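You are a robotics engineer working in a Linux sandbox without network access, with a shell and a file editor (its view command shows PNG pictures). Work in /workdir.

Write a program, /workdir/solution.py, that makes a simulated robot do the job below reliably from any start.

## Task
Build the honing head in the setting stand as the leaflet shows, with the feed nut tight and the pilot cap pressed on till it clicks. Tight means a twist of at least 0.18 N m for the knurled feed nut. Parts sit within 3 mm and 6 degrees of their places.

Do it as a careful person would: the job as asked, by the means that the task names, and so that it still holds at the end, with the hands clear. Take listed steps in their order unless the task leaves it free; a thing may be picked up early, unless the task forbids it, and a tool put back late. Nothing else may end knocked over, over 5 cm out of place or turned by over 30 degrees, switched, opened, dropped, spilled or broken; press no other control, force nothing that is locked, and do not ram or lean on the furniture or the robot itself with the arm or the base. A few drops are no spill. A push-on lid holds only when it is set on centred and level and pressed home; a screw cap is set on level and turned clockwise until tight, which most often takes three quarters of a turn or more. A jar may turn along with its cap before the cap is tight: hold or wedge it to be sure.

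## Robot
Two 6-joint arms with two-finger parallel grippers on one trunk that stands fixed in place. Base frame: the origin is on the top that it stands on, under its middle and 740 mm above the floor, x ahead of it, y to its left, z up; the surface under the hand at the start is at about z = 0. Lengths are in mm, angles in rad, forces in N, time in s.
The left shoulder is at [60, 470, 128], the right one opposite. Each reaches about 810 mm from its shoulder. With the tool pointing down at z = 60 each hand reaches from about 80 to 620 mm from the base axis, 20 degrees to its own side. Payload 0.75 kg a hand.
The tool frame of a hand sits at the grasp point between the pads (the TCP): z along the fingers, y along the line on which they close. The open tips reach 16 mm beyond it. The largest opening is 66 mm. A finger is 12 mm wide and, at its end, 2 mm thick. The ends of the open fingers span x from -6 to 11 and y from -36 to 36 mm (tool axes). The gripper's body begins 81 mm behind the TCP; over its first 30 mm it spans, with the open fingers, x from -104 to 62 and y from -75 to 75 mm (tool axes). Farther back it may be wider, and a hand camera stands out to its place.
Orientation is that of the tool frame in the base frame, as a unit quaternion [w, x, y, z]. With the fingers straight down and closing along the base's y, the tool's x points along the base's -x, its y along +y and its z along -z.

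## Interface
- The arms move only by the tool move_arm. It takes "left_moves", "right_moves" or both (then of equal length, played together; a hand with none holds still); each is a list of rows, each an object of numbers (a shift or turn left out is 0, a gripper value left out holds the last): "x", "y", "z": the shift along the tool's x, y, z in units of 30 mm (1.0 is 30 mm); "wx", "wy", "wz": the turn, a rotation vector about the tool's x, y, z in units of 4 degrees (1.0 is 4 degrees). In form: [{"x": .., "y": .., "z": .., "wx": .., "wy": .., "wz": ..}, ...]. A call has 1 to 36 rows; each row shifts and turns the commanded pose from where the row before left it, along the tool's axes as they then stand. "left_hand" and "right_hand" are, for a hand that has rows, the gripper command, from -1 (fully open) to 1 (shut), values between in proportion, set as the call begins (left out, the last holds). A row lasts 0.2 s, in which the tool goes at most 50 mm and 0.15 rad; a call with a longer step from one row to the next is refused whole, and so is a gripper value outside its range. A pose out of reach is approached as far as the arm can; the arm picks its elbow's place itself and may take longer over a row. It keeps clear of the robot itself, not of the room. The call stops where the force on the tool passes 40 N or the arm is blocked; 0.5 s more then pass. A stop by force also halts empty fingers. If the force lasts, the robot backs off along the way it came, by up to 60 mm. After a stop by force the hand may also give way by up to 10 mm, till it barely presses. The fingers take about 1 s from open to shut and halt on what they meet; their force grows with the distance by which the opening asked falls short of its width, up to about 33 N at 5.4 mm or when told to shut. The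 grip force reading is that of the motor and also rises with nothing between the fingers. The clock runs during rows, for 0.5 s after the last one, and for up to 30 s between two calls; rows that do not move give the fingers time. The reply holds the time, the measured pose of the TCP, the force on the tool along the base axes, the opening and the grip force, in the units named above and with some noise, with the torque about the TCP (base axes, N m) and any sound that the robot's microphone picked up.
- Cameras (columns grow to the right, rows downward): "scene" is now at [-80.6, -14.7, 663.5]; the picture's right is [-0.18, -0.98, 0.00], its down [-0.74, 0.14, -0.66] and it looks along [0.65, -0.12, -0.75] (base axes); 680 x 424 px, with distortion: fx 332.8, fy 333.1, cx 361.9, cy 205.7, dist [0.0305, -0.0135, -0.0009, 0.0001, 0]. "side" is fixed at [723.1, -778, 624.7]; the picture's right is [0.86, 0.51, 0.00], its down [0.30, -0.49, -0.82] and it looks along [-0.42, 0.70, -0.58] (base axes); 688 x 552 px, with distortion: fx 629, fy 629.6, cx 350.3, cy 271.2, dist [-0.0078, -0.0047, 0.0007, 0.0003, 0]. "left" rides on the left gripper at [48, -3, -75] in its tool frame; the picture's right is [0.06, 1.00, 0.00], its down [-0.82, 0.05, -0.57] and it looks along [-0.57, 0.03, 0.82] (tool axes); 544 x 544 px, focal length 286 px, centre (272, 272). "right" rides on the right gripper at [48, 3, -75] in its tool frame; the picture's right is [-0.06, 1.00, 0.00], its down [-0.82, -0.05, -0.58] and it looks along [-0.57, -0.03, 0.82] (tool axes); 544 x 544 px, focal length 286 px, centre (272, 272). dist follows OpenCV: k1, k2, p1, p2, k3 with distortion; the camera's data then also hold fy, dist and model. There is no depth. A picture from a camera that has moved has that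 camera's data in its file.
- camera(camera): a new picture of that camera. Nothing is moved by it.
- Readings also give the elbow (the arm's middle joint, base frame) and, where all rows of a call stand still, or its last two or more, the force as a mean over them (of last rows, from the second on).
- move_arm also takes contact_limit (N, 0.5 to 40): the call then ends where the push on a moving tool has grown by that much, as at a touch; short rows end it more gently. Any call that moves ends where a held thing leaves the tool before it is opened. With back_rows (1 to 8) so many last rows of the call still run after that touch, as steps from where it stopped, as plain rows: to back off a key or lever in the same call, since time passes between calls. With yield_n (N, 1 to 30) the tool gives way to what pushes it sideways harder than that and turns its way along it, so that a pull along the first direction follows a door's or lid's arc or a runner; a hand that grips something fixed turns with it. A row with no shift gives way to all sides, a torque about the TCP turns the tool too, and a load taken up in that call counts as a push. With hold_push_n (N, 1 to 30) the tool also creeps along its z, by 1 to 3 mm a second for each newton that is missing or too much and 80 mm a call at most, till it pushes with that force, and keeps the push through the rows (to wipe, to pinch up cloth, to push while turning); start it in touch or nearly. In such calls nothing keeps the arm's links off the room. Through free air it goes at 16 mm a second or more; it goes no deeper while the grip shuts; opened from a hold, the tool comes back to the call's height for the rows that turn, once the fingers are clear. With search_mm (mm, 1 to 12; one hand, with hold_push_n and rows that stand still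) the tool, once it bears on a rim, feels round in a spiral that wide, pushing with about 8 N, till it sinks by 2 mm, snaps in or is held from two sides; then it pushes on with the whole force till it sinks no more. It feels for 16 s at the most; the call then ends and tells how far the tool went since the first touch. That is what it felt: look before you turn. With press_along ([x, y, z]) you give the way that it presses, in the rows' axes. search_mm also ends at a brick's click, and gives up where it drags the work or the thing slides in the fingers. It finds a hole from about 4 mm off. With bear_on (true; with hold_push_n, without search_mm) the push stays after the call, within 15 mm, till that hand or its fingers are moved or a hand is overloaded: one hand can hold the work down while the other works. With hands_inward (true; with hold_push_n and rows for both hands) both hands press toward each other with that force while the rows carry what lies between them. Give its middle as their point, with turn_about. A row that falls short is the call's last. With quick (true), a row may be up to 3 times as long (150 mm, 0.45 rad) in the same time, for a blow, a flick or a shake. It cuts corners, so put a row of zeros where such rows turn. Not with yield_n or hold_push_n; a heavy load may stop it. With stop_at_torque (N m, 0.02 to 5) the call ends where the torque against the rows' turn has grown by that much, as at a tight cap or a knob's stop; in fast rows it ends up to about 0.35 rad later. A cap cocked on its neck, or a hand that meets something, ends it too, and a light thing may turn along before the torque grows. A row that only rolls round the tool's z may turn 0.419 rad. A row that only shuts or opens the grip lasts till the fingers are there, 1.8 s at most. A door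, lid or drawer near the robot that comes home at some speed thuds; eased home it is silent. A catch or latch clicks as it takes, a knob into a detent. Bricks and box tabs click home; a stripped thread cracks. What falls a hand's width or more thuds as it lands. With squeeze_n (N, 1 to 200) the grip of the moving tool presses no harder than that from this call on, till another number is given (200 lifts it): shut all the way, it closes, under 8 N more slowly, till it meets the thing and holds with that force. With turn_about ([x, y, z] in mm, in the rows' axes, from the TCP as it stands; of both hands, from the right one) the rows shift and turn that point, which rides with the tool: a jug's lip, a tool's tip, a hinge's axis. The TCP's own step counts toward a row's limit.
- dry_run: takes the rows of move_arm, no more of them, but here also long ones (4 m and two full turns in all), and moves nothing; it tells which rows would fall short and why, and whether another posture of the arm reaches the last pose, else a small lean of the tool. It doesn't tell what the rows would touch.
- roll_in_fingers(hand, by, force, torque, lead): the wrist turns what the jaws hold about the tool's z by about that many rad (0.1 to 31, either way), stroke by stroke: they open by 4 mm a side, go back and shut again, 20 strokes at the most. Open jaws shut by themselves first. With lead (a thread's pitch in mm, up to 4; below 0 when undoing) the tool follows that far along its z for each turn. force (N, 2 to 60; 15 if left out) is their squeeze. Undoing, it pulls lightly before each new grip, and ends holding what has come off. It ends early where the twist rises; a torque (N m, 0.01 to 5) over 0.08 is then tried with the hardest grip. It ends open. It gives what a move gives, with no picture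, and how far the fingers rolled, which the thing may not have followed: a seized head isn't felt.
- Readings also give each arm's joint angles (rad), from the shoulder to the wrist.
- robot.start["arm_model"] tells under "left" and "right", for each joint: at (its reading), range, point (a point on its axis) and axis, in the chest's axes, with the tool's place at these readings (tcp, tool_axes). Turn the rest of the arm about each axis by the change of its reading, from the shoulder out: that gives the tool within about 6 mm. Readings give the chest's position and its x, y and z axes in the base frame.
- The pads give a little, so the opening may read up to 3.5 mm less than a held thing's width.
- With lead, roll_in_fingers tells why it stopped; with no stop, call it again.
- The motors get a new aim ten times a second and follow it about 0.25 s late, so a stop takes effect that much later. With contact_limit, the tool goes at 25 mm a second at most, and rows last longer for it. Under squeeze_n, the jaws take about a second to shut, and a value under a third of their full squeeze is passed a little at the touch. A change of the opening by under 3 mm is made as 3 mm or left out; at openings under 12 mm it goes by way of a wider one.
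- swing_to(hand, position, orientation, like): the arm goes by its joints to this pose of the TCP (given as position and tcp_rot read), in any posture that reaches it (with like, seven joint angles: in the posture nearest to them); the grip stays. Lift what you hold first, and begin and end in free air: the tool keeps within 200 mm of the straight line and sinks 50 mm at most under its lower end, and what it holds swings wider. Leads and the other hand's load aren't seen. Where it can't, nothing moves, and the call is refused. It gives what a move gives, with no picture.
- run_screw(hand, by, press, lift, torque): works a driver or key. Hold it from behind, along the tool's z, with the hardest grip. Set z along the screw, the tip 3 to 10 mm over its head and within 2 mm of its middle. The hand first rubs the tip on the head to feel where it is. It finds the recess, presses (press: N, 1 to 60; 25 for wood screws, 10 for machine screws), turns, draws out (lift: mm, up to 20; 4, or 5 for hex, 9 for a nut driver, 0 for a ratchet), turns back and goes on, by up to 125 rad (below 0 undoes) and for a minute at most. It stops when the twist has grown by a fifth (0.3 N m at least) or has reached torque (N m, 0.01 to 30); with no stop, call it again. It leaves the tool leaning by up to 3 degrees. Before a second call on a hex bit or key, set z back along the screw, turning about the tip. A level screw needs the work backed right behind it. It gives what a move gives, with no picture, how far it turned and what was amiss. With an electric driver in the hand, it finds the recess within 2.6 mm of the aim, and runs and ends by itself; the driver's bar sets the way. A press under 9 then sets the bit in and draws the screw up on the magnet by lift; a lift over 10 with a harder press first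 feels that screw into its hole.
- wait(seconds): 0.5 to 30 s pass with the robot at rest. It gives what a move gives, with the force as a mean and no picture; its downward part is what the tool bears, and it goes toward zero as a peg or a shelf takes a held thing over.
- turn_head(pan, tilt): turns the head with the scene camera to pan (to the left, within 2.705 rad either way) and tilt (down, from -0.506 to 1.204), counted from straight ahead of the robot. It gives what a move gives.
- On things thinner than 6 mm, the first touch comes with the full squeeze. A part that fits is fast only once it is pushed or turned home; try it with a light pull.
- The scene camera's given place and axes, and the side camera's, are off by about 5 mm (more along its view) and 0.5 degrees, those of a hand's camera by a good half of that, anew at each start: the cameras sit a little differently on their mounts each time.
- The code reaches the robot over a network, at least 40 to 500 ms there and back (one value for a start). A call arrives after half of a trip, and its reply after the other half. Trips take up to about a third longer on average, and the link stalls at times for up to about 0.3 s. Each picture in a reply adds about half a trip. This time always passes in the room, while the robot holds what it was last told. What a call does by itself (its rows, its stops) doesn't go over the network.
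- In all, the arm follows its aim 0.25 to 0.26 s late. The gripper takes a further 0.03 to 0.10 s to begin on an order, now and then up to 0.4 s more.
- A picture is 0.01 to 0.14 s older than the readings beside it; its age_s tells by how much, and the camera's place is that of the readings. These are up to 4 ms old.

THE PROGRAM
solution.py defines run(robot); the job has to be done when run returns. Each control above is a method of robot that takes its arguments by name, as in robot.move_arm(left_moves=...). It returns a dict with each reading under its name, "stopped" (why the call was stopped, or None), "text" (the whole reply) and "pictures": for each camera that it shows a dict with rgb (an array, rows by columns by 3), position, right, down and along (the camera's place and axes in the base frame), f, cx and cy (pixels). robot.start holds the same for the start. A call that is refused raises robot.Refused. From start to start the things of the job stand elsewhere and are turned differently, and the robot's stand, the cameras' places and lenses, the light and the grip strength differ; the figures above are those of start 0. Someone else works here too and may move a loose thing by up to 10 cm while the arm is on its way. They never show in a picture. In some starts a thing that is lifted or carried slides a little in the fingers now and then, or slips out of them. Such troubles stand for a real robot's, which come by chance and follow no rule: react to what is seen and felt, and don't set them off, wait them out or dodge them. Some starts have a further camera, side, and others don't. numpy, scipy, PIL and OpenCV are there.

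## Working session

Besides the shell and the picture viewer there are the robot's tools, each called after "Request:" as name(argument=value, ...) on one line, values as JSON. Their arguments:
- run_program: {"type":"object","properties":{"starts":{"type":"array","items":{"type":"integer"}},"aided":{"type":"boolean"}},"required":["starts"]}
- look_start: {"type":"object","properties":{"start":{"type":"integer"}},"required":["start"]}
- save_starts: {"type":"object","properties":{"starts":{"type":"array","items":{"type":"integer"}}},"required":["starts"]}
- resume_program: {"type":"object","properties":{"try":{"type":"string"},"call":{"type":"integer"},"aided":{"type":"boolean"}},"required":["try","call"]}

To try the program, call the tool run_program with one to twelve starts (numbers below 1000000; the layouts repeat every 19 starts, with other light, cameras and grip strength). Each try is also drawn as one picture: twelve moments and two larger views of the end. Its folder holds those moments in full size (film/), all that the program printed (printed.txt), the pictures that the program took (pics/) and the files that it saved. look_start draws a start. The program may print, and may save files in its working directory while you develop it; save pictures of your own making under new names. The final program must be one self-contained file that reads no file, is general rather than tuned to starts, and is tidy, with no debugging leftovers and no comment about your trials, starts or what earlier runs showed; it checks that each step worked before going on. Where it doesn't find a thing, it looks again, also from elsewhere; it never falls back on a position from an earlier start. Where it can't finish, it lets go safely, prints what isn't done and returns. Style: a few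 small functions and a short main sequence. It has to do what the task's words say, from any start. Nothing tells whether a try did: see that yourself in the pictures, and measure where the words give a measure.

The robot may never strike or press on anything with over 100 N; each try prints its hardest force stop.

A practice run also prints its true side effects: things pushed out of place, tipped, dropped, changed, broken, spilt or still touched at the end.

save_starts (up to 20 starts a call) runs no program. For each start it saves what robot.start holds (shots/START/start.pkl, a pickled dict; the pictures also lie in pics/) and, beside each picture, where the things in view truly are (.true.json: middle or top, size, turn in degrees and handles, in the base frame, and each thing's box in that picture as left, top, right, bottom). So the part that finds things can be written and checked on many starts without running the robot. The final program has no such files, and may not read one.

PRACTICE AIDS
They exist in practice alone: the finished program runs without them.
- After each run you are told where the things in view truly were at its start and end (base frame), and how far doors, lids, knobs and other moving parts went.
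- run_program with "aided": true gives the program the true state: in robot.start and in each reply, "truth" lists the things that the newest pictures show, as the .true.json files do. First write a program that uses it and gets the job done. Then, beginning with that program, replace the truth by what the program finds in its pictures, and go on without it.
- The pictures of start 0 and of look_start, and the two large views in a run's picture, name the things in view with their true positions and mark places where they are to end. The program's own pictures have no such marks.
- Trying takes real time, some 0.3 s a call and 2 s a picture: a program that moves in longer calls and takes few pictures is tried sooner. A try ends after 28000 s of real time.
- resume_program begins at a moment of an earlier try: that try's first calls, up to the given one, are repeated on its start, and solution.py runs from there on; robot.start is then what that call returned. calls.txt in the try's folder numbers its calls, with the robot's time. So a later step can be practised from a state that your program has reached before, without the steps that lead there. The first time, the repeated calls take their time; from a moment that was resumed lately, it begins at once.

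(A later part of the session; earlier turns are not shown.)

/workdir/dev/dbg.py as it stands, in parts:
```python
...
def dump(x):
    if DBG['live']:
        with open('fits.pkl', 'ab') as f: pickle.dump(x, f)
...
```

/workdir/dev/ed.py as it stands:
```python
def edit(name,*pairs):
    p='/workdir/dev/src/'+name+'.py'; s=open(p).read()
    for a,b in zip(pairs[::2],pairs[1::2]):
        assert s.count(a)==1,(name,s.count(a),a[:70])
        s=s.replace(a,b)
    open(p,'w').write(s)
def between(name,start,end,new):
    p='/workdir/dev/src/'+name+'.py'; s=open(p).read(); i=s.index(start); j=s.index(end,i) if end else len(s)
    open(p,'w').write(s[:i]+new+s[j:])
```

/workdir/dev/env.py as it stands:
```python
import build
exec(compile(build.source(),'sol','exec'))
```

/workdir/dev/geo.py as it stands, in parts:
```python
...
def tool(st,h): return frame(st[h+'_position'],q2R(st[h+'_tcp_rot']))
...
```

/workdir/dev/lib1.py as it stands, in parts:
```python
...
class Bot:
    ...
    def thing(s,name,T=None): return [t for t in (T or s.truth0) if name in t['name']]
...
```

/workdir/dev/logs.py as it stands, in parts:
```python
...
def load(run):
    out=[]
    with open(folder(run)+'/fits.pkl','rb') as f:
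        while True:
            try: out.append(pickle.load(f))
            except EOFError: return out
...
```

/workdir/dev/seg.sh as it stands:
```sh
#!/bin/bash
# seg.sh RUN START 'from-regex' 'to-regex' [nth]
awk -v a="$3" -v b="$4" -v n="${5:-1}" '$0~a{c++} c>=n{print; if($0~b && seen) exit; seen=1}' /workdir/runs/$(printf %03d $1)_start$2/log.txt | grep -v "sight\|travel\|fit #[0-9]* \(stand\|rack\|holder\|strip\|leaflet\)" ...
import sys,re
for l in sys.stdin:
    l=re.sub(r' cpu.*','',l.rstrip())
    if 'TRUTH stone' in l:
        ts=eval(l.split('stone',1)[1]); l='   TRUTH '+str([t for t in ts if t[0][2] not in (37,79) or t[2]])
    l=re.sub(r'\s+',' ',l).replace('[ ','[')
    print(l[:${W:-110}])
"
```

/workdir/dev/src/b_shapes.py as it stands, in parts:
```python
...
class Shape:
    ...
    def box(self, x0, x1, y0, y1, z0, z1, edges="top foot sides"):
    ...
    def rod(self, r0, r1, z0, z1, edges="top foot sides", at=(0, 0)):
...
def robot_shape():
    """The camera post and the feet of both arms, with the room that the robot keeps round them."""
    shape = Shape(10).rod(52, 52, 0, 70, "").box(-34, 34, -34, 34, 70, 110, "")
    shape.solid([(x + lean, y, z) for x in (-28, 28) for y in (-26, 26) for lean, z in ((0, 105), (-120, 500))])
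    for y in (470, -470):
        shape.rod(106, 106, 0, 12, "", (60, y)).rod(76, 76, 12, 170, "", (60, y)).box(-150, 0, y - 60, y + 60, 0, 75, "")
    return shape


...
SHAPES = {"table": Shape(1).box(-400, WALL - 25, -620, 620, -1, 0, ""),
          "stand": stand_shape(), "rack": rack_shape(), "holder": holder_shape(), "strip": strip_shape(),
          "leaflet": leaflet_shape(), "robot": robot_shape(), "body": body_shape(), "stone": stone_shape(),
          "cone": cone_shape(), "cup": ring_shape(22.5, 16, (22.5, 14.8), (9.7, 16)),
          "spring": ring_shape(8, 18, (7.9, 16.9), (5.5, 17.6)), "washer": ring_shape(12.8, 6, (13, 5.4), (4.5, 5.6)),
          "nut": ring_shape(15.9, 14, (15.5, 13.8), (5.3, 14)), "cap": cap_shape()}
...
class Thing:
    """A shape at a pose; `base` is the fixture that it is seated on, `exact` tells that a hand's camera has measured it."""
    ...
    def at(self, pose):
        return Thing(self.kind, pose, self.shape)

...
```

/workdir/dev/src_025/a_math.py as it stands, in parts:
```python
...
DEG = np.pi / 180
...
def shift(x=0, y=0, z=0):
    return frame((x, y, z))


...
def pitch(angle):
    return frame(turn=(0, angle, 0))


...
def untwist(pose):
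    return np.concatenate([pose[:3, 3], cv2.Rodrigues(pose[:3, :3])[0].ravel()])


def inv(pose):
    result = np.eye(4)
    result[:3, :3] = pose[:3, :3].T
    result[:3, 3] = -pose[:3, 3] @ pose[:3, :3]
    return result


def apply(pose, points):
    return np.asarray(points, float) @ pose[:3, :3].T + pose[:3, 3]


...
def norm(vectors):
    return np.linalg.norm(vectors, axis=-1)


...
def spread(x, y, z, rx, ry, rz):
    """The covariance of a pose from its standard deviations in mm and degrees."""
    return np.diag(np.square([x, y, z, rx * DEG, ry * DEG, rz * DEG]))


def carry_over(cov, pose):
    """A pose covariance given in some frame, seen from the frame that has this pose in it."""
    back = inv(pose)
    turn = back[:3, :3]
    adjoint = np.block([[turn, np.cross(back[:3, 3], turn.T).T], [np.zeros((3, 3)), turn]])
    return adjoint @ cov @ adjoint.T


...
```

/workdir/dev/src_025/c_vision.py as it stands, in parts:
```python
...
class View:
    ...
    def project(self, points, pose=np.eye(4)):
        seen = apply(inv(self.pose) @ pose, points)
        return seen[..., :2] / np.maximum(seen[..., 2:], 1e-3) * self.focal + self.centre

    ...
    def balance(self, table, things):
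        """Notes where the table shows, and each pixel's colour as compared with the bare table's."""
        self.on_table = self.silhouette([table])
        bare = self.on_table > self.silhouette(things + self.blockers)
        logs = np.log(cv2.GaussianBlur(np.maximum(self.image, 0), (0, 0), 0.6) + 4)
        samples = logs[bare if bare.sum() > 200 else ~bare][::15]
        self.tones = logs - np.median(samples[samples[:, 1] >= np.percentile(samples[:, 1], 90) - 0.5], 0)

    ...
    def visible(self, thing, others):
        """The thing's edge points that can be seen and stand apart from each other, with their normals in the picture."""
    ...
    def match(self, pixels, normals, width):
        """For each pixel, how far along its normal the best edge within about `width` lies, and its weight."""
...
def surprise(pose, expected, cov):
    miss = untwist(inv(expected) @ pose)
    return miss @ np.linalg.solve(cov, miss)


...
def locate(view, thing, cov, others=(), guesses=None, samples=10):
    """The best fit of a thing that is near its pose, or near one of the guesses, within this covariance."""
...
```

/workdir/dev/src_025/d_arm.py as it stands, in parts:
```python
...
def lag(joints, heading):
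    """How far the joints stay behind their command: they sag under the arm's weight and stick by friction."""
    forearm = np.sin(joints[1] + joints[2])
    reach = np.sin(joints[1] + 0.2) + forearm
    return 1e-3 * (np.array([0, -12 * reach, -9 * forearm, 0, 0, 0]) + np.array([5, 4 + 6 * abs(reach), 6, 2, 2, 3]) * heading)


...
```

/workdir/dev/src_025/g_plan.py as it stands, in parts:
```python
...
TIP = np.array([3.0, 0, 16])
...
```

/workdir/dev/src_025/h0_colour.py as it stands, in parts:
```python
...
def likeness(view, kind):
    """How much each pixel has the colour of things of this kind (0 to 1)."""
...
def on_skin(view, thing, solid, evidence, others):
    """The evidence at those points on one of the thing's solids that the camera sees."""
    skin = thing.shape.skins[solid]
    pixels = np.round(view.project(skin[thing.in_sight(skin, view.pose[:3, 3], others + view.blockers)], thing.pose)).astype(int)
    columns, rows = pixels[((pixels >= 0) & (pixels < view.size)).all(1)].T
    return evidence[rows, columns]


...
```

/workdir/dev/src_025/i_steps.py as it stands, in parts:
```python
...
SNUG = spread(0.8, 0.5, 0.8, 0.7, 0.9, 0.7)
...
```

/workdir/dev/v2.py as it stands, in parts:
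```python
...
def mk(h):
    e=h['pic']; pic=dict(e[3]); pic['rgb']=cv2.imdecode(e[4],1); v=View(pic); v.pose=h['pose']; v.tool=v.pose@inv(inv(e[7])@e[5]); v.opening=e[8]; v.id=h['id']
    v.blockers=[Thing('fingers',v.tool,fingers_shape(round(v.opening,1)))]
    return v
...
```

```bash
cd /workdir/dev; python3 - <<'E'
from ed import *
edit('b_shapes','''        shape.rod(106, 106, 0, 12, "", (60, y)).rod(76, 76, 12, 170, "", (60, y)).box(-150, 0, y - 60, y + 60, 0, 75, "")''',
'''        shape.rod(107, 107, 0, 85, "", (60, y)).rod(76, 76, 85, 170, "", (60, y)).box(-150, 0, y - 60, y + 60, 0, 75, "")''')
E
./seg.sh 25 124 '^grasp spring' '== setting in the spring' 1 | cut -c1-100; OMP_NUM_THREADS=1 python3 v2.py spring 25_1 | cut -c4- | head -40
```

```text
grasp spring right 1.68 [0. 0. -1.] 16 to body
 grip 30 30.40 0.00
 fit #67 spring 0.66 128 [0.1 -0.13 -0.69] [0. 0.01 -0. ]
 confirm 0.66 0.75
 TRUTH spring [([413.0, -192.0, 9.0], -51.0, 0)]
 glide [-0.04 0.37 0.67] [1.3, 1.1, 1.9]
 glide [-0.29 0.1 0.44] [1.0, 0.9, 3.0]
 glide [0.62 1.15 -0.09] [1.7, 0.0, 2.3]
 glide [-2.26 -1.28 -2.64] [-2.9, -3.2, 0.5]
 glide [-1.03 -0.03 -2.79] [-1.9, -1.5, 3.0]
 glide [-0.5 0.29 -2.92] [-0.4, -0.2, 2.1]
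 grip 0 14.80 32.90
 fit #68 spring 0.52 101 [0.47 0.17 -0.08] [0.38 -0.23 0. ]
 fit #68 spring 0.59 104 [0.45 0.21 0.56] [1.97 -1.72 0.02]
 SLIPPED
== spring picked | call 297 t 477.20
 TRUTH spring [([415.0, -192.0, 60.0], -51.0, 1)]
 fit #69 spring 0.58 104 [0.01 0. 0.06] [0.08 -0.03 0. ]
 fit #69 spring 0.58 104 [-0.02 0.01 0.16] [0.24 -0.11 0. ]
 glide [1.04 0.48 1.18] [5.9, 8.2, 2.0]
 fit #70 spring 0.55 104 [0.02 0.01 0.04] [0.04 -0.03 0. ]
 fit #70 spring 0.55 104 [0.02 0.02 0.07] [0.12 -0.08 0. ]
 glide [0.71 -0. 0.23] [5.9, 7.9, 2.2]
 glide [0.01 -0.47 0.41] [5.4, 8.1, 3.0]
 TRUTH spring [([319.0, -101.0, 188.0], -36.0, 3)]
 glide [-1.4 0.75 0.41] [5.4, 8.6, 2.6]
 lower 55.00 55.41 [-1.4 0.75] [5.4, 8.6, 2.6]
 glide [-1.16 0.9 2.53] [4.1, 6.7, 1.3]
 lower 51.00 53.53 [-1.16 0.9 ] [4.1, 6.7, 1.3]
 glide [-0.28 0.11 2.12] [4.3, 5.2, 2.2]
 lower 47.00 49.12 [-0.28 0.11] [4.3, 5.2, 2.2]
 glide [0.05 0.4 0.4 ] [3.0, 3.6, 2.1]
 lower 43.00 43.40 [0.05 0.4 ] [3.0, 3.6, 2.1]
 lower 34.00 30.87 [0.06 0.26] [2.0, 0.9, 2.7]
 lower 25.00 21.08 [0.41 0.72] [1.8, 2.3, 2.5]
 lower 16.00 13.57 [0.23 0.35] [0.8, 1.9, 2.8]
 lower 9.43 6.85 [0.37 0.75] [1.8, 1.2, 2.2]
 grip 24.80 24.70 0.10
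 fit #71 spring 0.47 79 [-0.52 -0.24 -0.05] [-0.01 0.02 -0.01]
 fit #71 spring 0.55 80 [-0.92 -0.57 -1.25] [1.52 -2.09 -0.01]
 fit #71 spring 0.48 79 [-2.06 -1.22 -4.88] [2.19 -2.52 -0.02]
 fit #71 spring 0.23 85 [-3.63 -2.11 -4.5 ] [2.93 -1.41 -0.03]
 fit #71 spring 0.23 85 [-3.1 -1.45 0.88] [7.67 -13.78 -0.05]
 stance spring seat 0.07 0.67 [0.55 0.49 0.83] [318.26 -105.33 134.3 ] [-0.03 -0.03 1. ] 14
 stance spring seat 0.00 0.66 [0.47 0.42 0.82] [318.81 -104.66 128.5 ] [0. 0. 1.] 14
 stance spring seat 0.07 0.58 [0.48 0.42 0.75] [317.56 -106.11 142.79] [-0.03 -0.05 1. ] 14
measured spring 0.67 [318.26 -105.33 134.3 ] [-0.03 -0.03 1. ] None
 TRUTH spring [([319.0, -100.0, 129.0], -36.0, 0)]
== again | call 316 t 498.50
 fit #73 spring 0.55 96 [0.39 -0.34 -0.12] [-0.03 -0.03 -0.01]
 fit #74 spring 0.58 114 [0.73 0.18 0.57] [0.05 -0.08 -0.02]
 fit #73 spring 0.55 102 [1.01 -1.12 -3.6 ] [-1.69 0.78 -0.01]
 fit #74 spring 0.61 111 [-0.68 0.32 -2.09] [0.51 0.78 0.01]
 fit #73 spring 0.42 111 [3.07 -2.28 -6.66] [-2.23 -4.53 -0.02]
 fit #74 spring 0.40 115 [-2.81 0.88 -7.6 ] [-0.55 -0.85 0.06]
 fit #73 spring 0.25 82 [2.08 -1.68 -2.96] [5.76 7.94 -0.05]
 fit #74 spring 0.32 99 [-0.59 -1.04 -8.53] [0.08 -0.77 -0.06]
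 fit #73 spring 0.23 106 [1.81 -0.71 -6.38] [2.93 7.28 -0.04]
 fit #74 spring 0.24 89 [0.81 -3.19 -1.92] [-1.01 -0.27 -0.16]
 stance spring seat 0.00 0.79 [0.55 0.58 0.54 0.82] [318.91 -104.86 128.55] [0. 0. 1.] -91
 stance spring seat 0.07 0.73 [0.55 0.61 0.55 0.82] [318.55 -104.91 130.25] [0.02 -0.03 1. ] -91
 stance spring seat 0.07 0.56 [0.42 0.4 0.4 0.78] [318.22 -104.68 134.08] [0.05 0.09 0.99] -91
measured spring 0.79 [318.91 -104.86 128.55] [0. 0. 1.] stand
 TRUTH spring [([319.0, -100.0, 129.0], -36.0, 0)]
== setting in the spring | call 324 t 517.50

114 #73 w15 true z 59 tilt 1 | start dz -0.4 t 0.6 | 0.56 dz -0.4 t  0.6 [ 0.6  0.0 -0.2] | 0.59 dz -0.2 t  1.1 [ 0.6  0.2 -0.6]
114 #74 w15 true z 205 tilt 1 | start dz -0.5 t 0.8 | 0.55 dz -0.4 t  0.7 [ 0.4  0.1 -0.1] | 0.57 dz -0.6 t  0.8 [ 0.6 -0.1 -0.5]
114 #75 w15 true z 198 tilt 0 | start dz -0.9 t 0.3 | 0.54 dz -0.8 t  0.4 [ 0.5  0.0 -0.2] | 0.56 dz -1.2 t  0.9 [ 0.8 -0.4 -0.5]
116 #84 w15 true z 59 tilt 1 | start dz 0.1 t 0.4 | 0.54 dz -0.1 t  0.4 [ 0.2 -0.2 -0.1] | 0.59 dz -3.7 t  6.4 [ 0.7 -3.7  3.3]
116 #85 w15 true z 204 tilt 1 | start dz -0.7 t 0.7 | 0.54 dz -0.8 t  0.4 [ 0.2 -0.1 -0.1] | 0.57 dz -4.0 t  6.0 [ 0.7 -3.3  2.5]
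116 #86 w15 true z 198 tilt 1 | start dz -1.0 t 0.5 | 0.54 dz -1.1 t  0.5 [ 0.2 -0.1 -0.1] | 0.59 dz -3.8 t  4.2 [ 0.6 -2.8  2.0]
117 #80 w15 true z 61 tilt 1 | start dz -0.3 t 0.4 | 0.49 dz -0.7 t  0.4 [ 0.1 -0.4  0.1] | 0.57 dz -3.5 t  1.7 [ 0.2 -3.2  1.3]
117 #81 w15 true z 208 tilt 1 | start dz -2.6 t 0.3 | 0.56 dz -2.6 t  0.3 [-0.0  0.1 -0.1] | 0.57 dz -2.3 t  0.7 [ 0.1  0.4 -0.6]
117 #82 w15 true z 198 tilt 0 | start dz -2.8 t 1.0 | 0.54 dz -2.7 t  1.1 [-0.1  0.1  0.1] | 0.55 dz -2.2 t  1.3 [-0.2  0.6  0.2]
118 #84 w15 true z 61 tilt 1 | start dz -0.3 t 0.4 | 0.48 dz -0.5 t  0.6 [-0.7 -0.2  0.4] | 0.55 dz -2.3 t  0.9 [-1.1 -2.1  0.7]
118 #85 w15 true z 205 tilt 1 | start dz -1.8 t 0.6 | 0.47 dz -1.8 t  0.7 [ 0.1  0.0 -0.2] | 0.47 dz -1.2 t  1.1 [ 0.2  0.6  0.0]
118 #86 w15 true z 199 tilt 1 | start dz -1.4 t 0.5 | 0.48 dz -1.3 t  0.4 [ 0.1  0.1 -0.2] | 0.50 dz -1.1 t  0.2 [ 0.2  0.3 -0.5]
119 #68 w15 true z 59 tilt 0 | start dz -0.9 t 0.2 | 0.46 dz -1.2 t  0.2 [ 0.3 -0.3 -0.2] | 0.49 dz -2.2 t  0.4 [ 0.7 -1.2 -0.4]
119 #69 w15 true z 206 tilt 1 | start dz -1.1 t 0.5 | 0.48 dz -1.4 t  0.3 [ 0.3 -0.3 -0.2] | 0.51 dz -2.1 t  0.0 [ 0.6 -1.0 -0.4]
119 #70 w15 true z 199 tilt 0 | start dz -1.6 t 0.2 | 0.46 dz -1.8 t  0.2 [ 0.3 -0.2 -0.1] | 0.49 dz -2.7 t  0.3 [ 0.6 -1.1 -0.3]
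122 #74 w15 true z 62 tilt 1 | start dz -1.2 t 0.7 | 0.50 dz -1.2 t  0.8 [-0.1  0.0  0.1] | 0.55 dz -0.1 t  3.9 [-0.1  1.1 -0.1]
122 #75 w15 true z 206 tilt 1 | start dz -0.2 t 0.5 | 0.49 dz -0.2 t  0.5 [-0.1 -0.0  0.1] | 0.55 dz -2.6 t  3.8 [ 0.0 -2.5 -0.3]
122 #76 w15 true z 193 tilt 4 | start dz 0.4 t 0.2 | 0.55 dz  0.4 t  0.2 [ 0.0  0.0  0.0] | 0.55 dz  0.5 t  0.2 [ 0.0  0.1  0.0]
124 #68 w15 true z 60 tilt 1 | start dz -0.6 t 0.6 | 0.52 dz -0.6 t  0.9 [ 0.5 -0.1 -0.3] | 0.59 dz -0.0 t  3.1 [ 0.4  0.6 -1.7]
124 #69 w15 true z 206 tilt 3 | start dz -0.2 t 0.2 | 0.58 dz -0.1 t  0.2 [ 0.0  0.1 -0.0] | 0.58 dz -0.1 t  0.2 [-0.0  0.1 -0.1]
124 #70 w15 true z 196 tilt 3 | start dz 0.5 t 0.3 | 0.55 dz  0.6 t  0.2 [ 0.0  0.0 -0.0] | 0.55 dz  0.6 t  0.1 [ 0.0  0.1 -0.1]
126 #68 w15 true z 59 tilt 0 | start dz -1.0 t 0.4 | 0.40 dz -1.2 t  0.6 [ 0.3 -0.3 -0.4] | 0.54 dz -5.3 t  5.2 [ 1.4 -4.3  3.8]
126 #69 w15 true z 208 tilt 1 | start dz -3.2 t 0.4 | 0.60 dz -3.1 t  0.6 [ 0.0  0.1  0.2] | 0.56 dz -4.1 t  3.2 [ 0.1 -0.9  2.4]
126 #70 w15 true z 199 tilt 2 | start dz -2.5 t 0.4 | 0.58 dz -2.5 t  0.2 [ 0.1  0.0  0.1] | 0.54 dz -3.7 t  2.9 [ 0.2 -1.2  2.6]
128 #71 w15 true z 61 tilt 0 | start dz -0.6 t 0.3 | 0.50 dz -0.5 t  0.9 [ 0.3  0.1 -0.4] | 0.60 dz -0.4 t  2.8 [ 0.6  0.2 -1.8]
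128 #72 w15 true z 209 tilt 3 | start dz -3.9 t 0.2 | 0.55 dz -3.8 t  0.2 [-0.0  0.1  0.1] | 0.60 dz -4.7 t  2.3 [ 0.1 -0.7  1.6]
128 #73 w15 true z 201 tilt 4 | start dz -4.1 t 0.2 | 0.54 dz -4.1 t  0.1 [-0.0  0.0  0.1] | 0.61 dz -5.0 t  2.3 [ 0.1 -0.8  1.7]
129 #72 w15 true z 62 tilt 0 | start dz -1.2 t 0.2 | 0.42 dz -1.6 t  0.4 [ 0.2 -0.4 -0.2] | 0.54 dz -4.4 t  1.4 [ 1.4 -3.2  0.9]
129 #73 w15 true z 208 tilt 1 | start dz -2.9 t 0.3 | 0.55 dz -2.9 t  0.3 [ 0.0 -0.1 -0.0] | 0.55 dz -3.0 t  0.2 [ 0.0 -0.1 -0.1]
129 #74 w15 true z 200 tilt 1 | start dz -2.9 t 0.3 | 0.57 dz -3.0 t  0.3 [ 0.0 -0.0 -0.1] | 0.57 dz -2.9 t  0.4 [ 0.1 -0.0 -0.3]
131 #86 w15 true z 61 tilt 0 | start dz -0.8 t 0.1 | 0.40 dz -0.9 t  0.2 [ 0.7 -0.1 -0.2] | 0.47 dz -2.1 t  0.6 [ 1.2 -1.3 -0.5]
131 #87 w15 true z 206 tilt 1 | start dz 1.4 t 0.8 | 0.42 dz  1.0 t  0.3 [-0.3 -0.4 -0.5] | 0.51 dz  0.5 t  1.6 [ 0.3 -0.9 -2.2]
131 #88 w15 true z 195 tilt 3 | start dz 0.7 t 0.5 | 0.54 dz  0.7 t  0.5 [ 0.0 -0.0 -0.0] | 0.54 dz  0.7 t  0.4 [ 0.0 -0.0  0.0]
```

```bash
cd /workdir/dev; cat > v3.py <<'E'
from logs import *
H=pickle.load(open('held.pkl','rb'))
def tilt(p): return np.arccos(np.clip(p[2,2],-1,1))/DEG
import collections
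print(collections.Counter(h['kind'] for h in H))
for h in H:
    if h['kind'] in('stone','spring') or h['run'].startswith('24'): continue
    mid=lambda p: apply(p,SHAPES[h['kind']].middle)
    dz=mid(h['start'])[2]-h['truth']['centre'][2]; a,sa,b,sb=h['old']
    if abs(dz)>2.2 or abs(h['truth']['tilt']-tilt(h['start']))>2.2 or sb>sa+0.06:
        s='%s %s #%d true tilt %.0f | start dz %.1f t %.1f'%(h['kind'],h['run'],h['id'],h['truth']['tilt'],dz,tilt(h['start']))
        for p,sc in ((a,sa),(b,sb)):
            d=untwist(inv(h['start'])@p); s+=' | %.2f dz %4.1f t %4.1f [%4.1f %4.1f %4.1f]'%(sc,mid(p)[2]-h['truth']['centre'][2],tilt(p),d[0],d[1],d[2])
        print(s)
E
OMP_NUM_THREADS=1 python3 v3.py | sort | head -50
```

```text
Counter({'stone': 329, 'body': 75, 'cone': 36, 'cup': 36, 'spring': 36, 'washer': 36, 'nut': 36, 'cap': 36})
body 21_0 #15 true tilt 2 | start dz 3.0 t 2.1 | 0.51 dz  0.3 t  1.2 [ 0.1 -0.5 -2.7] | 0.55 dz  0.0 t  1.5 [ 0.1 -0.3 -3.0]
body 21_0 #16 true tilt 1 | start dz 3.2 t 1.5 | 0.49 dz  0.5 t  0.6 [ 0.1 -0.4 -2.7] | 0.53 dz  0.3 t  0.7 [ 0.1 -0.5 -2.9]
body 25_128 #16 true tilt 90 | start dz -2.2 t 89.2 | 0.58 dz -1.8 t 89.3 [ 0.4 -0.4 -0.6] | 0.58 dz -2.1 t 89.8 [ 0.8 -0.6 -0.7]
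cap 25_118 #114 true tilt 1 | start dz 0.9 t 0.9 | 0.61 dz  0.6 t  0.4 [ 0.1  0.4 -0.3] | 0.67 dz -0.0 t  0.4 [ 0.2  0.9 -0.9]
cone 25_118 #69 true tilt 0 | start dz -0.9 t 0.1 | 0.45 dz -0.5 t  0.2 [ 0.0  0.3  0.4] | 0.56 dz -3.0 t  1.8 [ 0.3  0.3 -2.1]
cone 25_118 #70 true tilt 2 | start dz -2.7 t 0.2 | 0.54 dz -2.8 t  0.3 [ 0.0 -0.1 -0.1] | 0.54 dz -3.2 t  0.7 [-0.3  0.8 -0.4]
nut 21_0 #79 true tilt 1 | start dz -1.4 t 0.7 | 0.43 dz -1.6 t  0.4 [ 0.5 -0.1 -0.2] | 0.51 dz -1.9 t  3.0 [ 0.5 -0.3 -0.5]
nut 21_0 #80 true tilt 2 | start dz 1.5 t 0.5 | 0.45 dz -0.5 t  1.5 [-0.8  0.0 -2.0] | 0.56 dz -1.1 t  2.2 [-0.5  0.1 -2.6]
nut 21_0 #81 true tilt 4 | start dz -1.0 t 0.6 | 0.56 dz -1.0 t  0.6 [ 0.0 -0.0 -0.1] | 0.56 dz -1.1 t  0.7 [ 0.1 -0.0 -0.1]
nut 25_122 #90 true tilt 0 | start dz -2.4 t 0.4 | 0.71 dz -1.5 t  0.4 [-0.2 -0.3  0.9] | 0.72 dz -1.6 t  3.5 [-0.7 -0.8  0.8]
nut 25_126 #88 true tilt 1 | start dz 0.3 t 0.9 | 0.49 dz -0.0 t  1.4 [ 0.3  0.0 -0.3] | 0.58 dz -0.6 t  1.0 [ 0.5  0.2 -0.9]
washer 25_119 #76 true tilt 34 | start dz -1.1 t 35.9 | 0.63 dz -0.2 t 35.0 [ 0.4 -0.2  0.7] | 0.71 dz -0.2 t 33.4 [ 0.3 -0.2  0.8]
washer 25_126 #79 true tilt 47 | start dz -2.5 t 45.4 | 0.74 dz -2.1 t 45.4 [-0.2  0.1  0.8] | 0.77 dz -1.4 t 46.5 [ 0.1  0.2  1.5]
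washer 25_126 #80 true tilt 2 | start dz -1.5 t 0.2 | 0.66 dz -0.5 t  0.3 [-0.3  0.1  0.9] | 0.74 dz  0.8 t  2.4 [ 0.5  0.2  2.3]
washer 25_128 #80 true tilt 0 | start dz -1.0 t 0.6 | 0.63 dz -0.4 t  0.4 [-0.4 -0.2  0.7] | 0.73 dz  1.1 t  0.9 [-1.0 -0.6  2.2]
```

```bash
cd /workdir/dev; cat > v4.py <<'E'
import sys
from v2 import *
import time
SL = spread(3, 0.5, 3, 0.7, 6, 0.7)
def telling(view, thing, cov, others):
    points, normals = view.visible(thing, others)
    if len(points) < 12: return 0
    misses, strengths = view.match(view.project(points, thing.pose), normals, 1)
    slopes = view.slopes(points, thing.pose, normals)
    lev = (slopes @ np.linalg.inv(slopes.T @ slopes / 30 + np.linalg.inv(cov)) * slopes).sum(1)
    return np.average(strengths * np.exp(-0.5 * (misses / 0.7) ** 2), weights=lev)
rng=np.random.default_rng(1)
kind=sys.argv[1]; R=[]
t0=time.time()
for n,h in enumerate(H):
    if h['run'].startswith('24') and kind=='stone' and n%3: continue
    v=mk(h); gripped=inv(v.tool)@h['start']; others=[Thing(*o) for o in h['others'] if o[0]!='fingers']
    part=Thing(kind,h['start']); mid=lambda p: apply(p,part.shape.middle)
    good=abs(mid(h['start'])[2]-h['truth']['centre'][2])<2.3 and abs(tilt(h['start'])-h['truth']['tilt'])<1.6
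    if not good: continue
    ref=locate(v,part,carry_over(SNUG,shift(*-TIP)@gripped),others,samples=6).pose
    for case in ('none','slid'):
        g=inv(v.tool)@ref if case=='slid' else gripped
        if case=='slid':
            sl=rng.uniform(2,11 if kind in('stone','body','cone') else 4)*(1 if rng.random()<0.8 else -1.5); a=rng.uniform(-7,7)*DEG
            g=shift(*TIP-(0,0,4))@pitch(a)@shift(*-TIP+(0,0,4))@g@shift(z=sl)
        start=v.tool@g; piv=shift(*-TIP)@g; cs,cl=carry_over(SNUG,piv),carry_over(SL,piv)
        fits=[locate(v,part.at(start),cs,others,samples=6)]+[locate(v,part.at(start@shift(z=z)),cl,others,samples=8) for z in (-10,-5,0,5,12,20)]
        row=[]
        for f in fits:
            d=untwist(inv(ref)@f.pose)
            col=colour=0
            if kind=='stone':
                v.tones=getattr(v,'tones',None)
                if v.tones is None: v.balance(Thing('table',shift(300)),others)
                like=likeness(v,'stone'); th=part.at(f.pose)
                colour=np.r_[[.4]*4,on_skin(v,th,0,like,others)].mean()-np.r_[[0]*4,on_skin(v,th,2,like,others)].mean()
            row.append((f.score,telling(v,part.at(f.pose),cl,others),colour,norm(d[:2]),d[2],norm(d[3:5])/DEG,surprise(f.pose,start,cl)))
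        R.append((h['run'],h['id'],case,np.array(row)))
pickle.dump(R,open('h_%s.pkl'%kind,'wb')); print(kind,len(R),time.time()-t0)
E
(for k in stone; do OMP_NUM_THREADS=1 python3 v4.py $k; done) & (for k in body cone cup spring washer nut cap; do OMP_NUM_THREADS=1 python3 v4.py $k; done); wait
```

```text
body 142 176.6179118156433
cone 68 50.08407998085022
cup 72 67.48827123641968
spring 44 28.29922580718994
stone 362 344.542179107666
washer 66 44.855032444000244
nut 66 52.22347831726074
cap 72 46.18259286880493
```

```bash
cd /workdir/dev; cat > v5.py <<'E'
import pickle,numpy as np
np.set_printoptions(precision=2,suppress=True,linewidth=200)
def rule(w,c,margin,pen,sub):
    def f(r):
        s=(1-w)*r[:,0]+w*r[:,1]+c*r[:,2]-pen*r[:,6]; s[0]+=margin
        idx=np.array(sub); return r[idx[s[idx].argmax()]]
    return f
rules={'old':rule(0,0,.06,0,[0,3]),'multi':rule(0,0,.06,0,range(7)),'lev':rule(1,0,.06,0,range(7)),'lev.1':rule(1,0,.1,0,range(7)),'mix':rule(.5,0,.08,0,range(7)),'mix+c':rule(.5,0.3,.08,0,range(7)),'lev+c':rule(1,0.3,.1,0,range(7)),'lev.14':rule(1,0.3,.14,0,range(7)),'best':None}
for k in 'stone body cone cup spring washer nut cap'.split():
    R=pickle.load(open('h_%s.pkl'%k,'rb')); s=k.ljust(7)
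    for name,f in rules.items():
        o=[]
        for case in ('none','slid'):
            E=np.array([(f(r) if f else r[(r[:,3]+abs(r[:,4])/2).argmin()]) for _,_,c,r in R if c==case])
            o.append('%2d'%round(100*np.mean((E[:,3]>1.3)|(abs(E[:,4])>2.5))))
        s+=' | %s %s'%(name,'/'.join(o))
    print(s)
E
python3 v5.py
```

```text
stone   | old  1/43 | multi  2/23 | lev  7/15 | lev.1  4/17 | mix  3/18 | mix+c  3/16 | lev+c  3/14 | lev.14  2/17 | best  0/10
body    | old  0/32 | multi  0/ 3 | lev  0/ 3 | lev.1  0/ 3 | mix  0/ 3 | mix+c  0/ 3 | lev+c  0/ 3 | lev.14  0/ 3 | best  0/ 0
cone    | old  0/21 | multi  3/ 0 | lev  3/ 0 | lev.1  3/ 0 | mix  3/ 0 | mix+c  3/ 0 | lev+c  3/ 0 | lev.14  0/ 0 | best  0/ 0
cup     | old  0/ 0 | multi  0/ 0 | lev  0/ 0 | lev.1  0/ 0 | mix  0/ 0 | mix+c  0/ 0 | lev+c  0/ 0 | lev.14  0/ 0 | best  0/ 0
spring  | old  0/ 5 | multi 32/55 | lev 36/55 | lev.1 18/55 | mix 23/55 | mix+c 23/55 | lev+c 18/55 | lev.14 18/45 | best  0/ 0
washer  | old  0/ 0 | multi  0/ 0 | lev  0/ 0 | lev.1  0/ 0 | mix  0/ 0 | mix+c  0/ 0 | lev+c  0/ 0 | lev.14  0/ 6 | best  0/ 0
nut     | old  0/ 0 | multi  0/ 0 | lev  0/ 0 | lev.1  0/ 0 | mix  0/ 0 | mix+c  0/ 0 | lev+c  0/ 0 | lev.14  0/ 0 | best  0/ 0
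cap     | old  0/ 0 | multi  0/ 0 | lev  0/ 0 | lev.1  0/ 0 | mix  0/ 0 | mix+c  0/ 0 | lev+c  0/ 0 | lev.14  0/ 0 | best  0/ 0
```

```bash
cd /workdir/dev; cat >> v5.py <<'E'
R=pickle.load(open('h_stone.pkl','rb'))
f=rules['lev+c']
n=0
for run,i,c,r in R:
    e=f(r)
    if (e[3]>1.3 or abs(e[4])>2.5):
        b=r[(r[:,3]+abs(r[:,4])/2).argmin()]
        print(run,i,c,e,'| best',b,'| snug',r[0,:2])
E
python3 v5.py | tail -n +9
```

```text
21_0 19 slid [ 0.62  0.56  0.78  1.41 -1.41  2.45  8.67] | best [ 0.62  0.57  0.73  0.13  0.12  0.09 11.88] | snug [0.5  0.35]
21_0 21 slid [0.51 0.39 0.65 2.1  0.88 2.74 7.61] | best [0.51 0.39 0.6  1.12 2.09 3.15 5.7 ] | snug [0.49 0.32]
24_116 23 slid [0.45 0.35 0.35 6.04 7.15 7.65 1.26] | best [ 0.44  0.33  0.39  6.01 -2.02  5.42 12.51] | snug [0.43 0.3 ]
24_116 45 slid [0.45 0.37 0.32 2.82 2.54 2.27 2.64] | best [ 0.45  0.35  0.32  1.79 -3.02  0.55 11.  ] | snug [0.44 0.3 ]
24_116 49 none [ 0.56  0.46  0.36  1.29 -3.78  2.06  2.27] | best [ 0.53  0.36  0.37  0.22 -0.7   0.29  0.11] | snug [0.53 0.36]
24_116 49 slid [ 0.56  0.45  0.36  1.47 -3.75  2.1   0.16] | best [0.53 0.39 0.35 0.13 0.25 0.85 3.97] | snug [0.56 0.45]
24_116 54 slid [ 0.55  0.46  0.34  2.68 -0.11  3.18 10.63] | best [ 0.56  0.45  0.37  1.36 -1.27  0.79 12.17] | snug [0.49 0.33]
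24_116 63 slid [0.5  0.44 0.35 1.43 0.11 4.68 2.9 ] | best [0.5  0.44 0.35 1.43 0.11 4.68 2.9 ] | snug [0.43 0.32]
24_116 76 slid [0.51 0.35 0.28 1.88 4.78 1.99 0.16] | best [ 0.53  0.38  0.35  1.72 -0.18  0.89  2.82] | snug [0.51 0.35]
24_116 81 slid [  0.44   0.33   0.23   2.62 -13.08   2.73   0.09] | best [ 0.42  0.39  0.35  0.4   0.27  2.47 20.85] | snug [0.44 0.33]
24_116 85 slid [ 0.58  0.5   0.35  3.35 -0.14  4.66  2.93] | best [0.57 0.41 0.37 1.9  1.76 1.95 0.79] | snug [0.56 0.36]
24_116 90 slid [0.52 0.41 0.34 1.45 1.43 1.35 9.88] | best [ 0.51  0.39  0.34  1.18  1.15  0.9  10.41] | snug [0.48 0.34]
24_116 99 slid [0.43 0.36 0.36 5.28 2.69 5.96 0.85] | best [ 0.46  0.41  0.38  0.43 -1.87  1.8   2.52] | snug [0.43 0.36]
24_116 103 slid [ 0.57  0.46  0.35  2.62 -1.72  3.19 15.83] | best [ 0.57  0.46  0.35  2.62 -1.72  3.19 15.83] | snug [0.53 0.32]
24_116 108 slid [0.46 0.33 0.32 2.13 3.25 3.65 0.16] | best [0.5  0.4  0.36 0.27 0.02 2.16 2.16] | snug [0.46 0.33]
24_116 121 slid [0.48 0.33 0.11 0.31 8.44 1.18 0.17] | best [ 0.51  0.35  0.33  1.66 -1.45  0.73 11.25] | snug [0.48 0.33]
25_118 39 slid [0.65 0.5  0.34 2.39 0.77 4.18 9.25] | best [0.65 0.5  0.34 2.39 0.77 4.18 9.25] | snug [0.5  0.31]
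25_122 48 none [ 0.82  0.79  0.4   1.3  -0.11  1.47  0.22] | best [0.77 0.54 0.4  0.   0.   0.   0.16] | snug [0.77 0.54]
25_122 48 slid [ 0.82  0.78  0.4   1.36 -0.03  1.32  5.08] | best [ 0.82  0.78  0.4   1.36 -0.03  1.32  5.08] | snug [0.61 0.4 ]
25_122 49 none [ 0.83  0.79  0.4   1.62 -0.25  2.05  0.25] | best [ 0.8   0.56  0.4   0.   -0.    0.    0.15] | snug [0.8  0.56]
25_122 49 slid [ 0.83  0.78  0.4   1.72 -0.02  1.62  2.41] | best [0.78 0.53 0.4  0.49 0.75 1.69 1.41] | snug [0.69 0.45]
25_122 52 none [ 0.83  0.79  0.4   1.77 -0.27  2.21  0.48] | best [0.82 0.57 0.4  0.   0.   0.   0.41] | snug [0.82 0.57]
25_122 52 slid [ 0.83  0.78  0.4   1.83 -0.05  1.78 12.39] | best [ 0.81  0.65  0.4   1.67  0.21  1.05 11.76] | snug [0.59 0.37]
25_126 46 slid [0.63 0.53 0.31 1.89 0.75 3.06 5.71] | best [0.62 0.51 0.32 2.01 0.33 2.49 6.42] | snug [0.54 0.37]
25_128 25 slid [ 0.62  0.48  0.33  1.54 -1.    1.49  2.07] | best [0.57 0.39 0.21 0.34 2.89 0.86 0.13] | snug [0.57 0.39]
25_128 32 slid [0.74 0.52 0.24 4.33 3.38 5.02 0.07] | best [0.77 0.54 0.29 4.87 1.36 5.64 0.54] | snug [0.74 0.52]
25_128 34 slid [0.77 0.7  0.33 1.75 1.53 1.22 4.64] | best [0.76 0.7  0.33 1.44 1.18 2.03 5.2 ] | snug [0.57 0.3 ]
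25_128 48 none [ 0.83  0.81  0.4   3.05 -1.3   2.43  1.56] | best [0.71 0.44 0.4  0.   0.   0.   0.71] | snug [0.71 0.44]
25_128 48 slid [ 0.84  0.81  0.4   2.99 -1.23  2.51  2.8 ] | best [0.72 0.66 0.4  1.45 0.46 1.86 1.1 ] | snug [0.65 0.34]
25_131 40 slid [0.74 0.59 0.4  0.45 3.22 0.52 0.01] | best [ 0.78  0.59  0.4   0.23 -0.07  0.34  1.21] | snug [0.74 0.59]
25_131 64 slid [ 0.61  0.48  0.35  2.42 -0.35  2.11 28.8 ] | best [ 0.62  0.49  0.32  1.91  0.77  2.74 33.61] | snug [0.52 0.38]
```

```bash
cd /workdir/dev; cat > v6.py <<'E'
import glob,re,sys,collections,numpy as np
S=collections.defaultdict(list)
for f in sorted(glob.glob('/workdir/runs/%s_start*/log.txt'%sys.argv[1])):
    seq=[];kind=None
    for l in open(f):
        if l.startswith('grasp'): kind=l.split()[1]+'>'+l.split()[-1]
        if l.startswith('   lower'):
            a=l.replace('[',' ').replace(']',' ').replace(',',' ').split(); seq.append([float(x) for x in a[1:8]])
        elif seq and (l.startswith('   grip') or 'BLOCKED' in l):
            s=np.array(seq); lag=s[:,1]-s[:,0]; seq=[]
            run3=max([lag[i:i+3].min() for i in range(len(lag)-2)] or [0])
            S[kind,'BLOCKED' in l].append((lag.max(),run3,s[:,6].max(),np.hypot(*s[-1,2:4]),s[-1,1]))
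np.set_printoptions(precision=1,suppress=True,linewidth=200)
for k,v in sorted(S.items()):
    v=np.array(v); print(k,len(v)); 
    for n,c in zip(('lag','run3','force','side','end'),v.T): print('    ',n,np.sort(c)[-12:])
E
python3 v6.py 025
```

```text
('body>stand', False) 12
     lag [0.6 0.7 0.8 1.  1.1 2.9 3.3 4.  4.1 4.5 4.6 9.1]
     run3 [-1.1 -0.3 -0.2 -0.1 -0.1  0.2  0.9  2.2  2.5  2.5  3.3  3.6]
     force [-2.  -1.7 -1.7 -1.6 -1.4 -1.1  0.9  1.   2.4  2.9  3.   8.3]
     side [0.2 0.3 0.4 0.4 0.5 0.5 0.5 0.7 1.2 1.3 1.5 3.3]
     end [-0.7 -0.4 -0.3 -0.1 -0.1 -0.   0.   0.1  0.1  0.8  0.9  2.4]
('cap>body', False) 11
     lag [-1.1  0.9  1.1  1.4  1.5  1.7  2.3  2.7  3.1  3.4  4.8]
     run3 [-2.4 -2.  -1.6 -1.3 -0.7 -0.4 -0.3 -0.2  0.8  1.1  3.6]
     force [ 2.7  3.   3.   3.4  3.8  5.9  6.3  6.7  7.7  8.8 11.5]
     side [0.1 0.1 0.2 0.2 0.2 0.4 0.4 0.5 0.6 0.7 1.4]
     end [0.5 0.6 0.8 0.9 1.2 1.3 1.4 1.5 1.5 1.7 1.9]
('cone>body', False) 11
     lag [0.8 0.8 1.9 2.1 2.2 2.3 2.5 2.5 3.2 3.3 3.7]
     run3 [-2.7 -1.  -0.4  0.   0.3  1.   1.   1.7  1.8  2.   2.1]
     force [2.5 3.  3.  3.1 3.1 3.2 3.2 3.2 3.3 3.4 5.2]
     side [0.2 0.3 0.4 0.5 0.6 0.6 0.6 0.6 0.7 0.7 0.9]
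     end [5.2 5.5 5.9 6.1 6.6 7.  7.9 8.3 8.3 8.5 8.8]
('cup>body', False) 11
     lag [0.1 0.2 0.3 0.6 0.6 0.7 0.9 1.  1.  1.2 1.3]
     run3 [-1.3 -0.7 -0.5 -0.3 -0.1 -0.1 -0.   0.1  0.1  0.4  0.4]
     force [1.6 1.6 2.1 2.2 2.3 2.3 2.5 2.5 2.6 2.8 3. ]
     side [0.2 0.3 0.4 0.6 0.6 0.6 0.7 0.8 0.8 0.9 1. ]
     end [3.2 3.4 3.5 3.9 4.1 4.2 4.4 4.4 4.5 4.6 4.9]
('nut>body', False) 11
     lag [1.  1.  1.3 1.6 3.3 4.6 4.7 5.5 5.7 8.9 9.8]
     run3 [-0.8 -0.3 -0.2  0.   0.   0.1  0.2  0.5  1.8  2.9  4. ]
     force [ 2.6  3.2  4.1  4.2  7.6  9.1 10.7 11.9 12.5 16.6 18.3]
     side [0.2 0.3 0.5 0.6 0.7 1.  1.  1.1 1.4 1.4 2.2]
     end [0.4 0.5 0.7 0.8 0.9 0.9 0.9 0.9 1.  1.1 1.2]
('spring>body', False) 11
     lag [1.  1.4 2.2 2.4 2.5 2.5 3.1 3.2 3.6 3.8 4.2]
     run3 [-1.2 -0.8 -0.   0.4  0.4  0.5  0.5  0.6  0.7  0.8  1.8]
     force [2.6 2.8 2.8 3.  3.2 3.3 3.4 3.4 3.6 3.6 3.9]
     side [0.2 0.4 0.4 0.5 0.8 0.8 0.9 0.9 1.2 1.7 2.2]
     end [4.5 4.7 4.8 5.5 5.6 5.9 6.4 6.7 6.8 6.9 6.9]
('stone>body', False) 47
     lag [2.9 3.1 3.1 3.5 3.7 4.2 4.2 4.5 5.1 5.1 5.5 5.6]
     run3 [1.3 1.4 1.6 1.7 1.7 2.3 3.  3.5 3.5 3.7 3.8 4.5]
     force [3.8 3.9 3.9 4.1 4.2 4.3 4.5 4.6 5.  5.1 7.4 7.6]
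     side [1.2 1.2 1.2 1.2 1.2 1.3 1.3 1.3 1.4 1.5 2.1 5.5]
     end [12.7 12.7 12.7 12.7 12.8 12.8 12.8 12.9 12.9 12.9 12.9 13. ]
('stone>body', True) 9
     lag [ 7.5  8.2  8.8  9.1  9.5  9.7  9.8 10.6 11. ]
     run3 [0.  0.3 0.9 1.2 1.8 1.8 2.7 2.8 5.4]
     force [ 7.8 10.  11.2 11.4 11.8 13.9 14.5 14.8 16.3]
     side [1.4 1.9 2.2 2.4 2.5 3.  3.1 3.3 3.7]
     end [30.  35.  51.1 51.5 52.7 57.3 57.6 58.2 58.3]
('stone>rack', False) 2
     lag [0.2 0.7]
     run3 [-0.1 -0. ]
     force [2.8 3.3]
     side [0.5 1.3]
     end [1.3 1.9]
('stone>rack', True) 1
     lag [9.7]
     run3 [0.1]
     force [19.8]
     side [8.1]
     end [8.8]
('washer>body', False) 11
     lag [-0.2  0.5  1.5  1.6  1.6  2.2  2.5  2.6  2.8  3.1  4.4]
     run3 [-1.3 -0.3 -0.1 -0.1  0.   0.2  0.5  0.9  0.9  1.   2.9]
     force [2.6 2.6 2.7 2.7 2.7 2.7 3.2 3.4 3.5 3.5 3.7]
     side [0.1 0.2 0.3 0.3 0.4 0.4 0.5 0.7 0.9 0.9 1.1]
     end [1.6 1.6 2.1 2.2 3.3 3.4 3.4 3.8 3.8 3.9 3.9]
```

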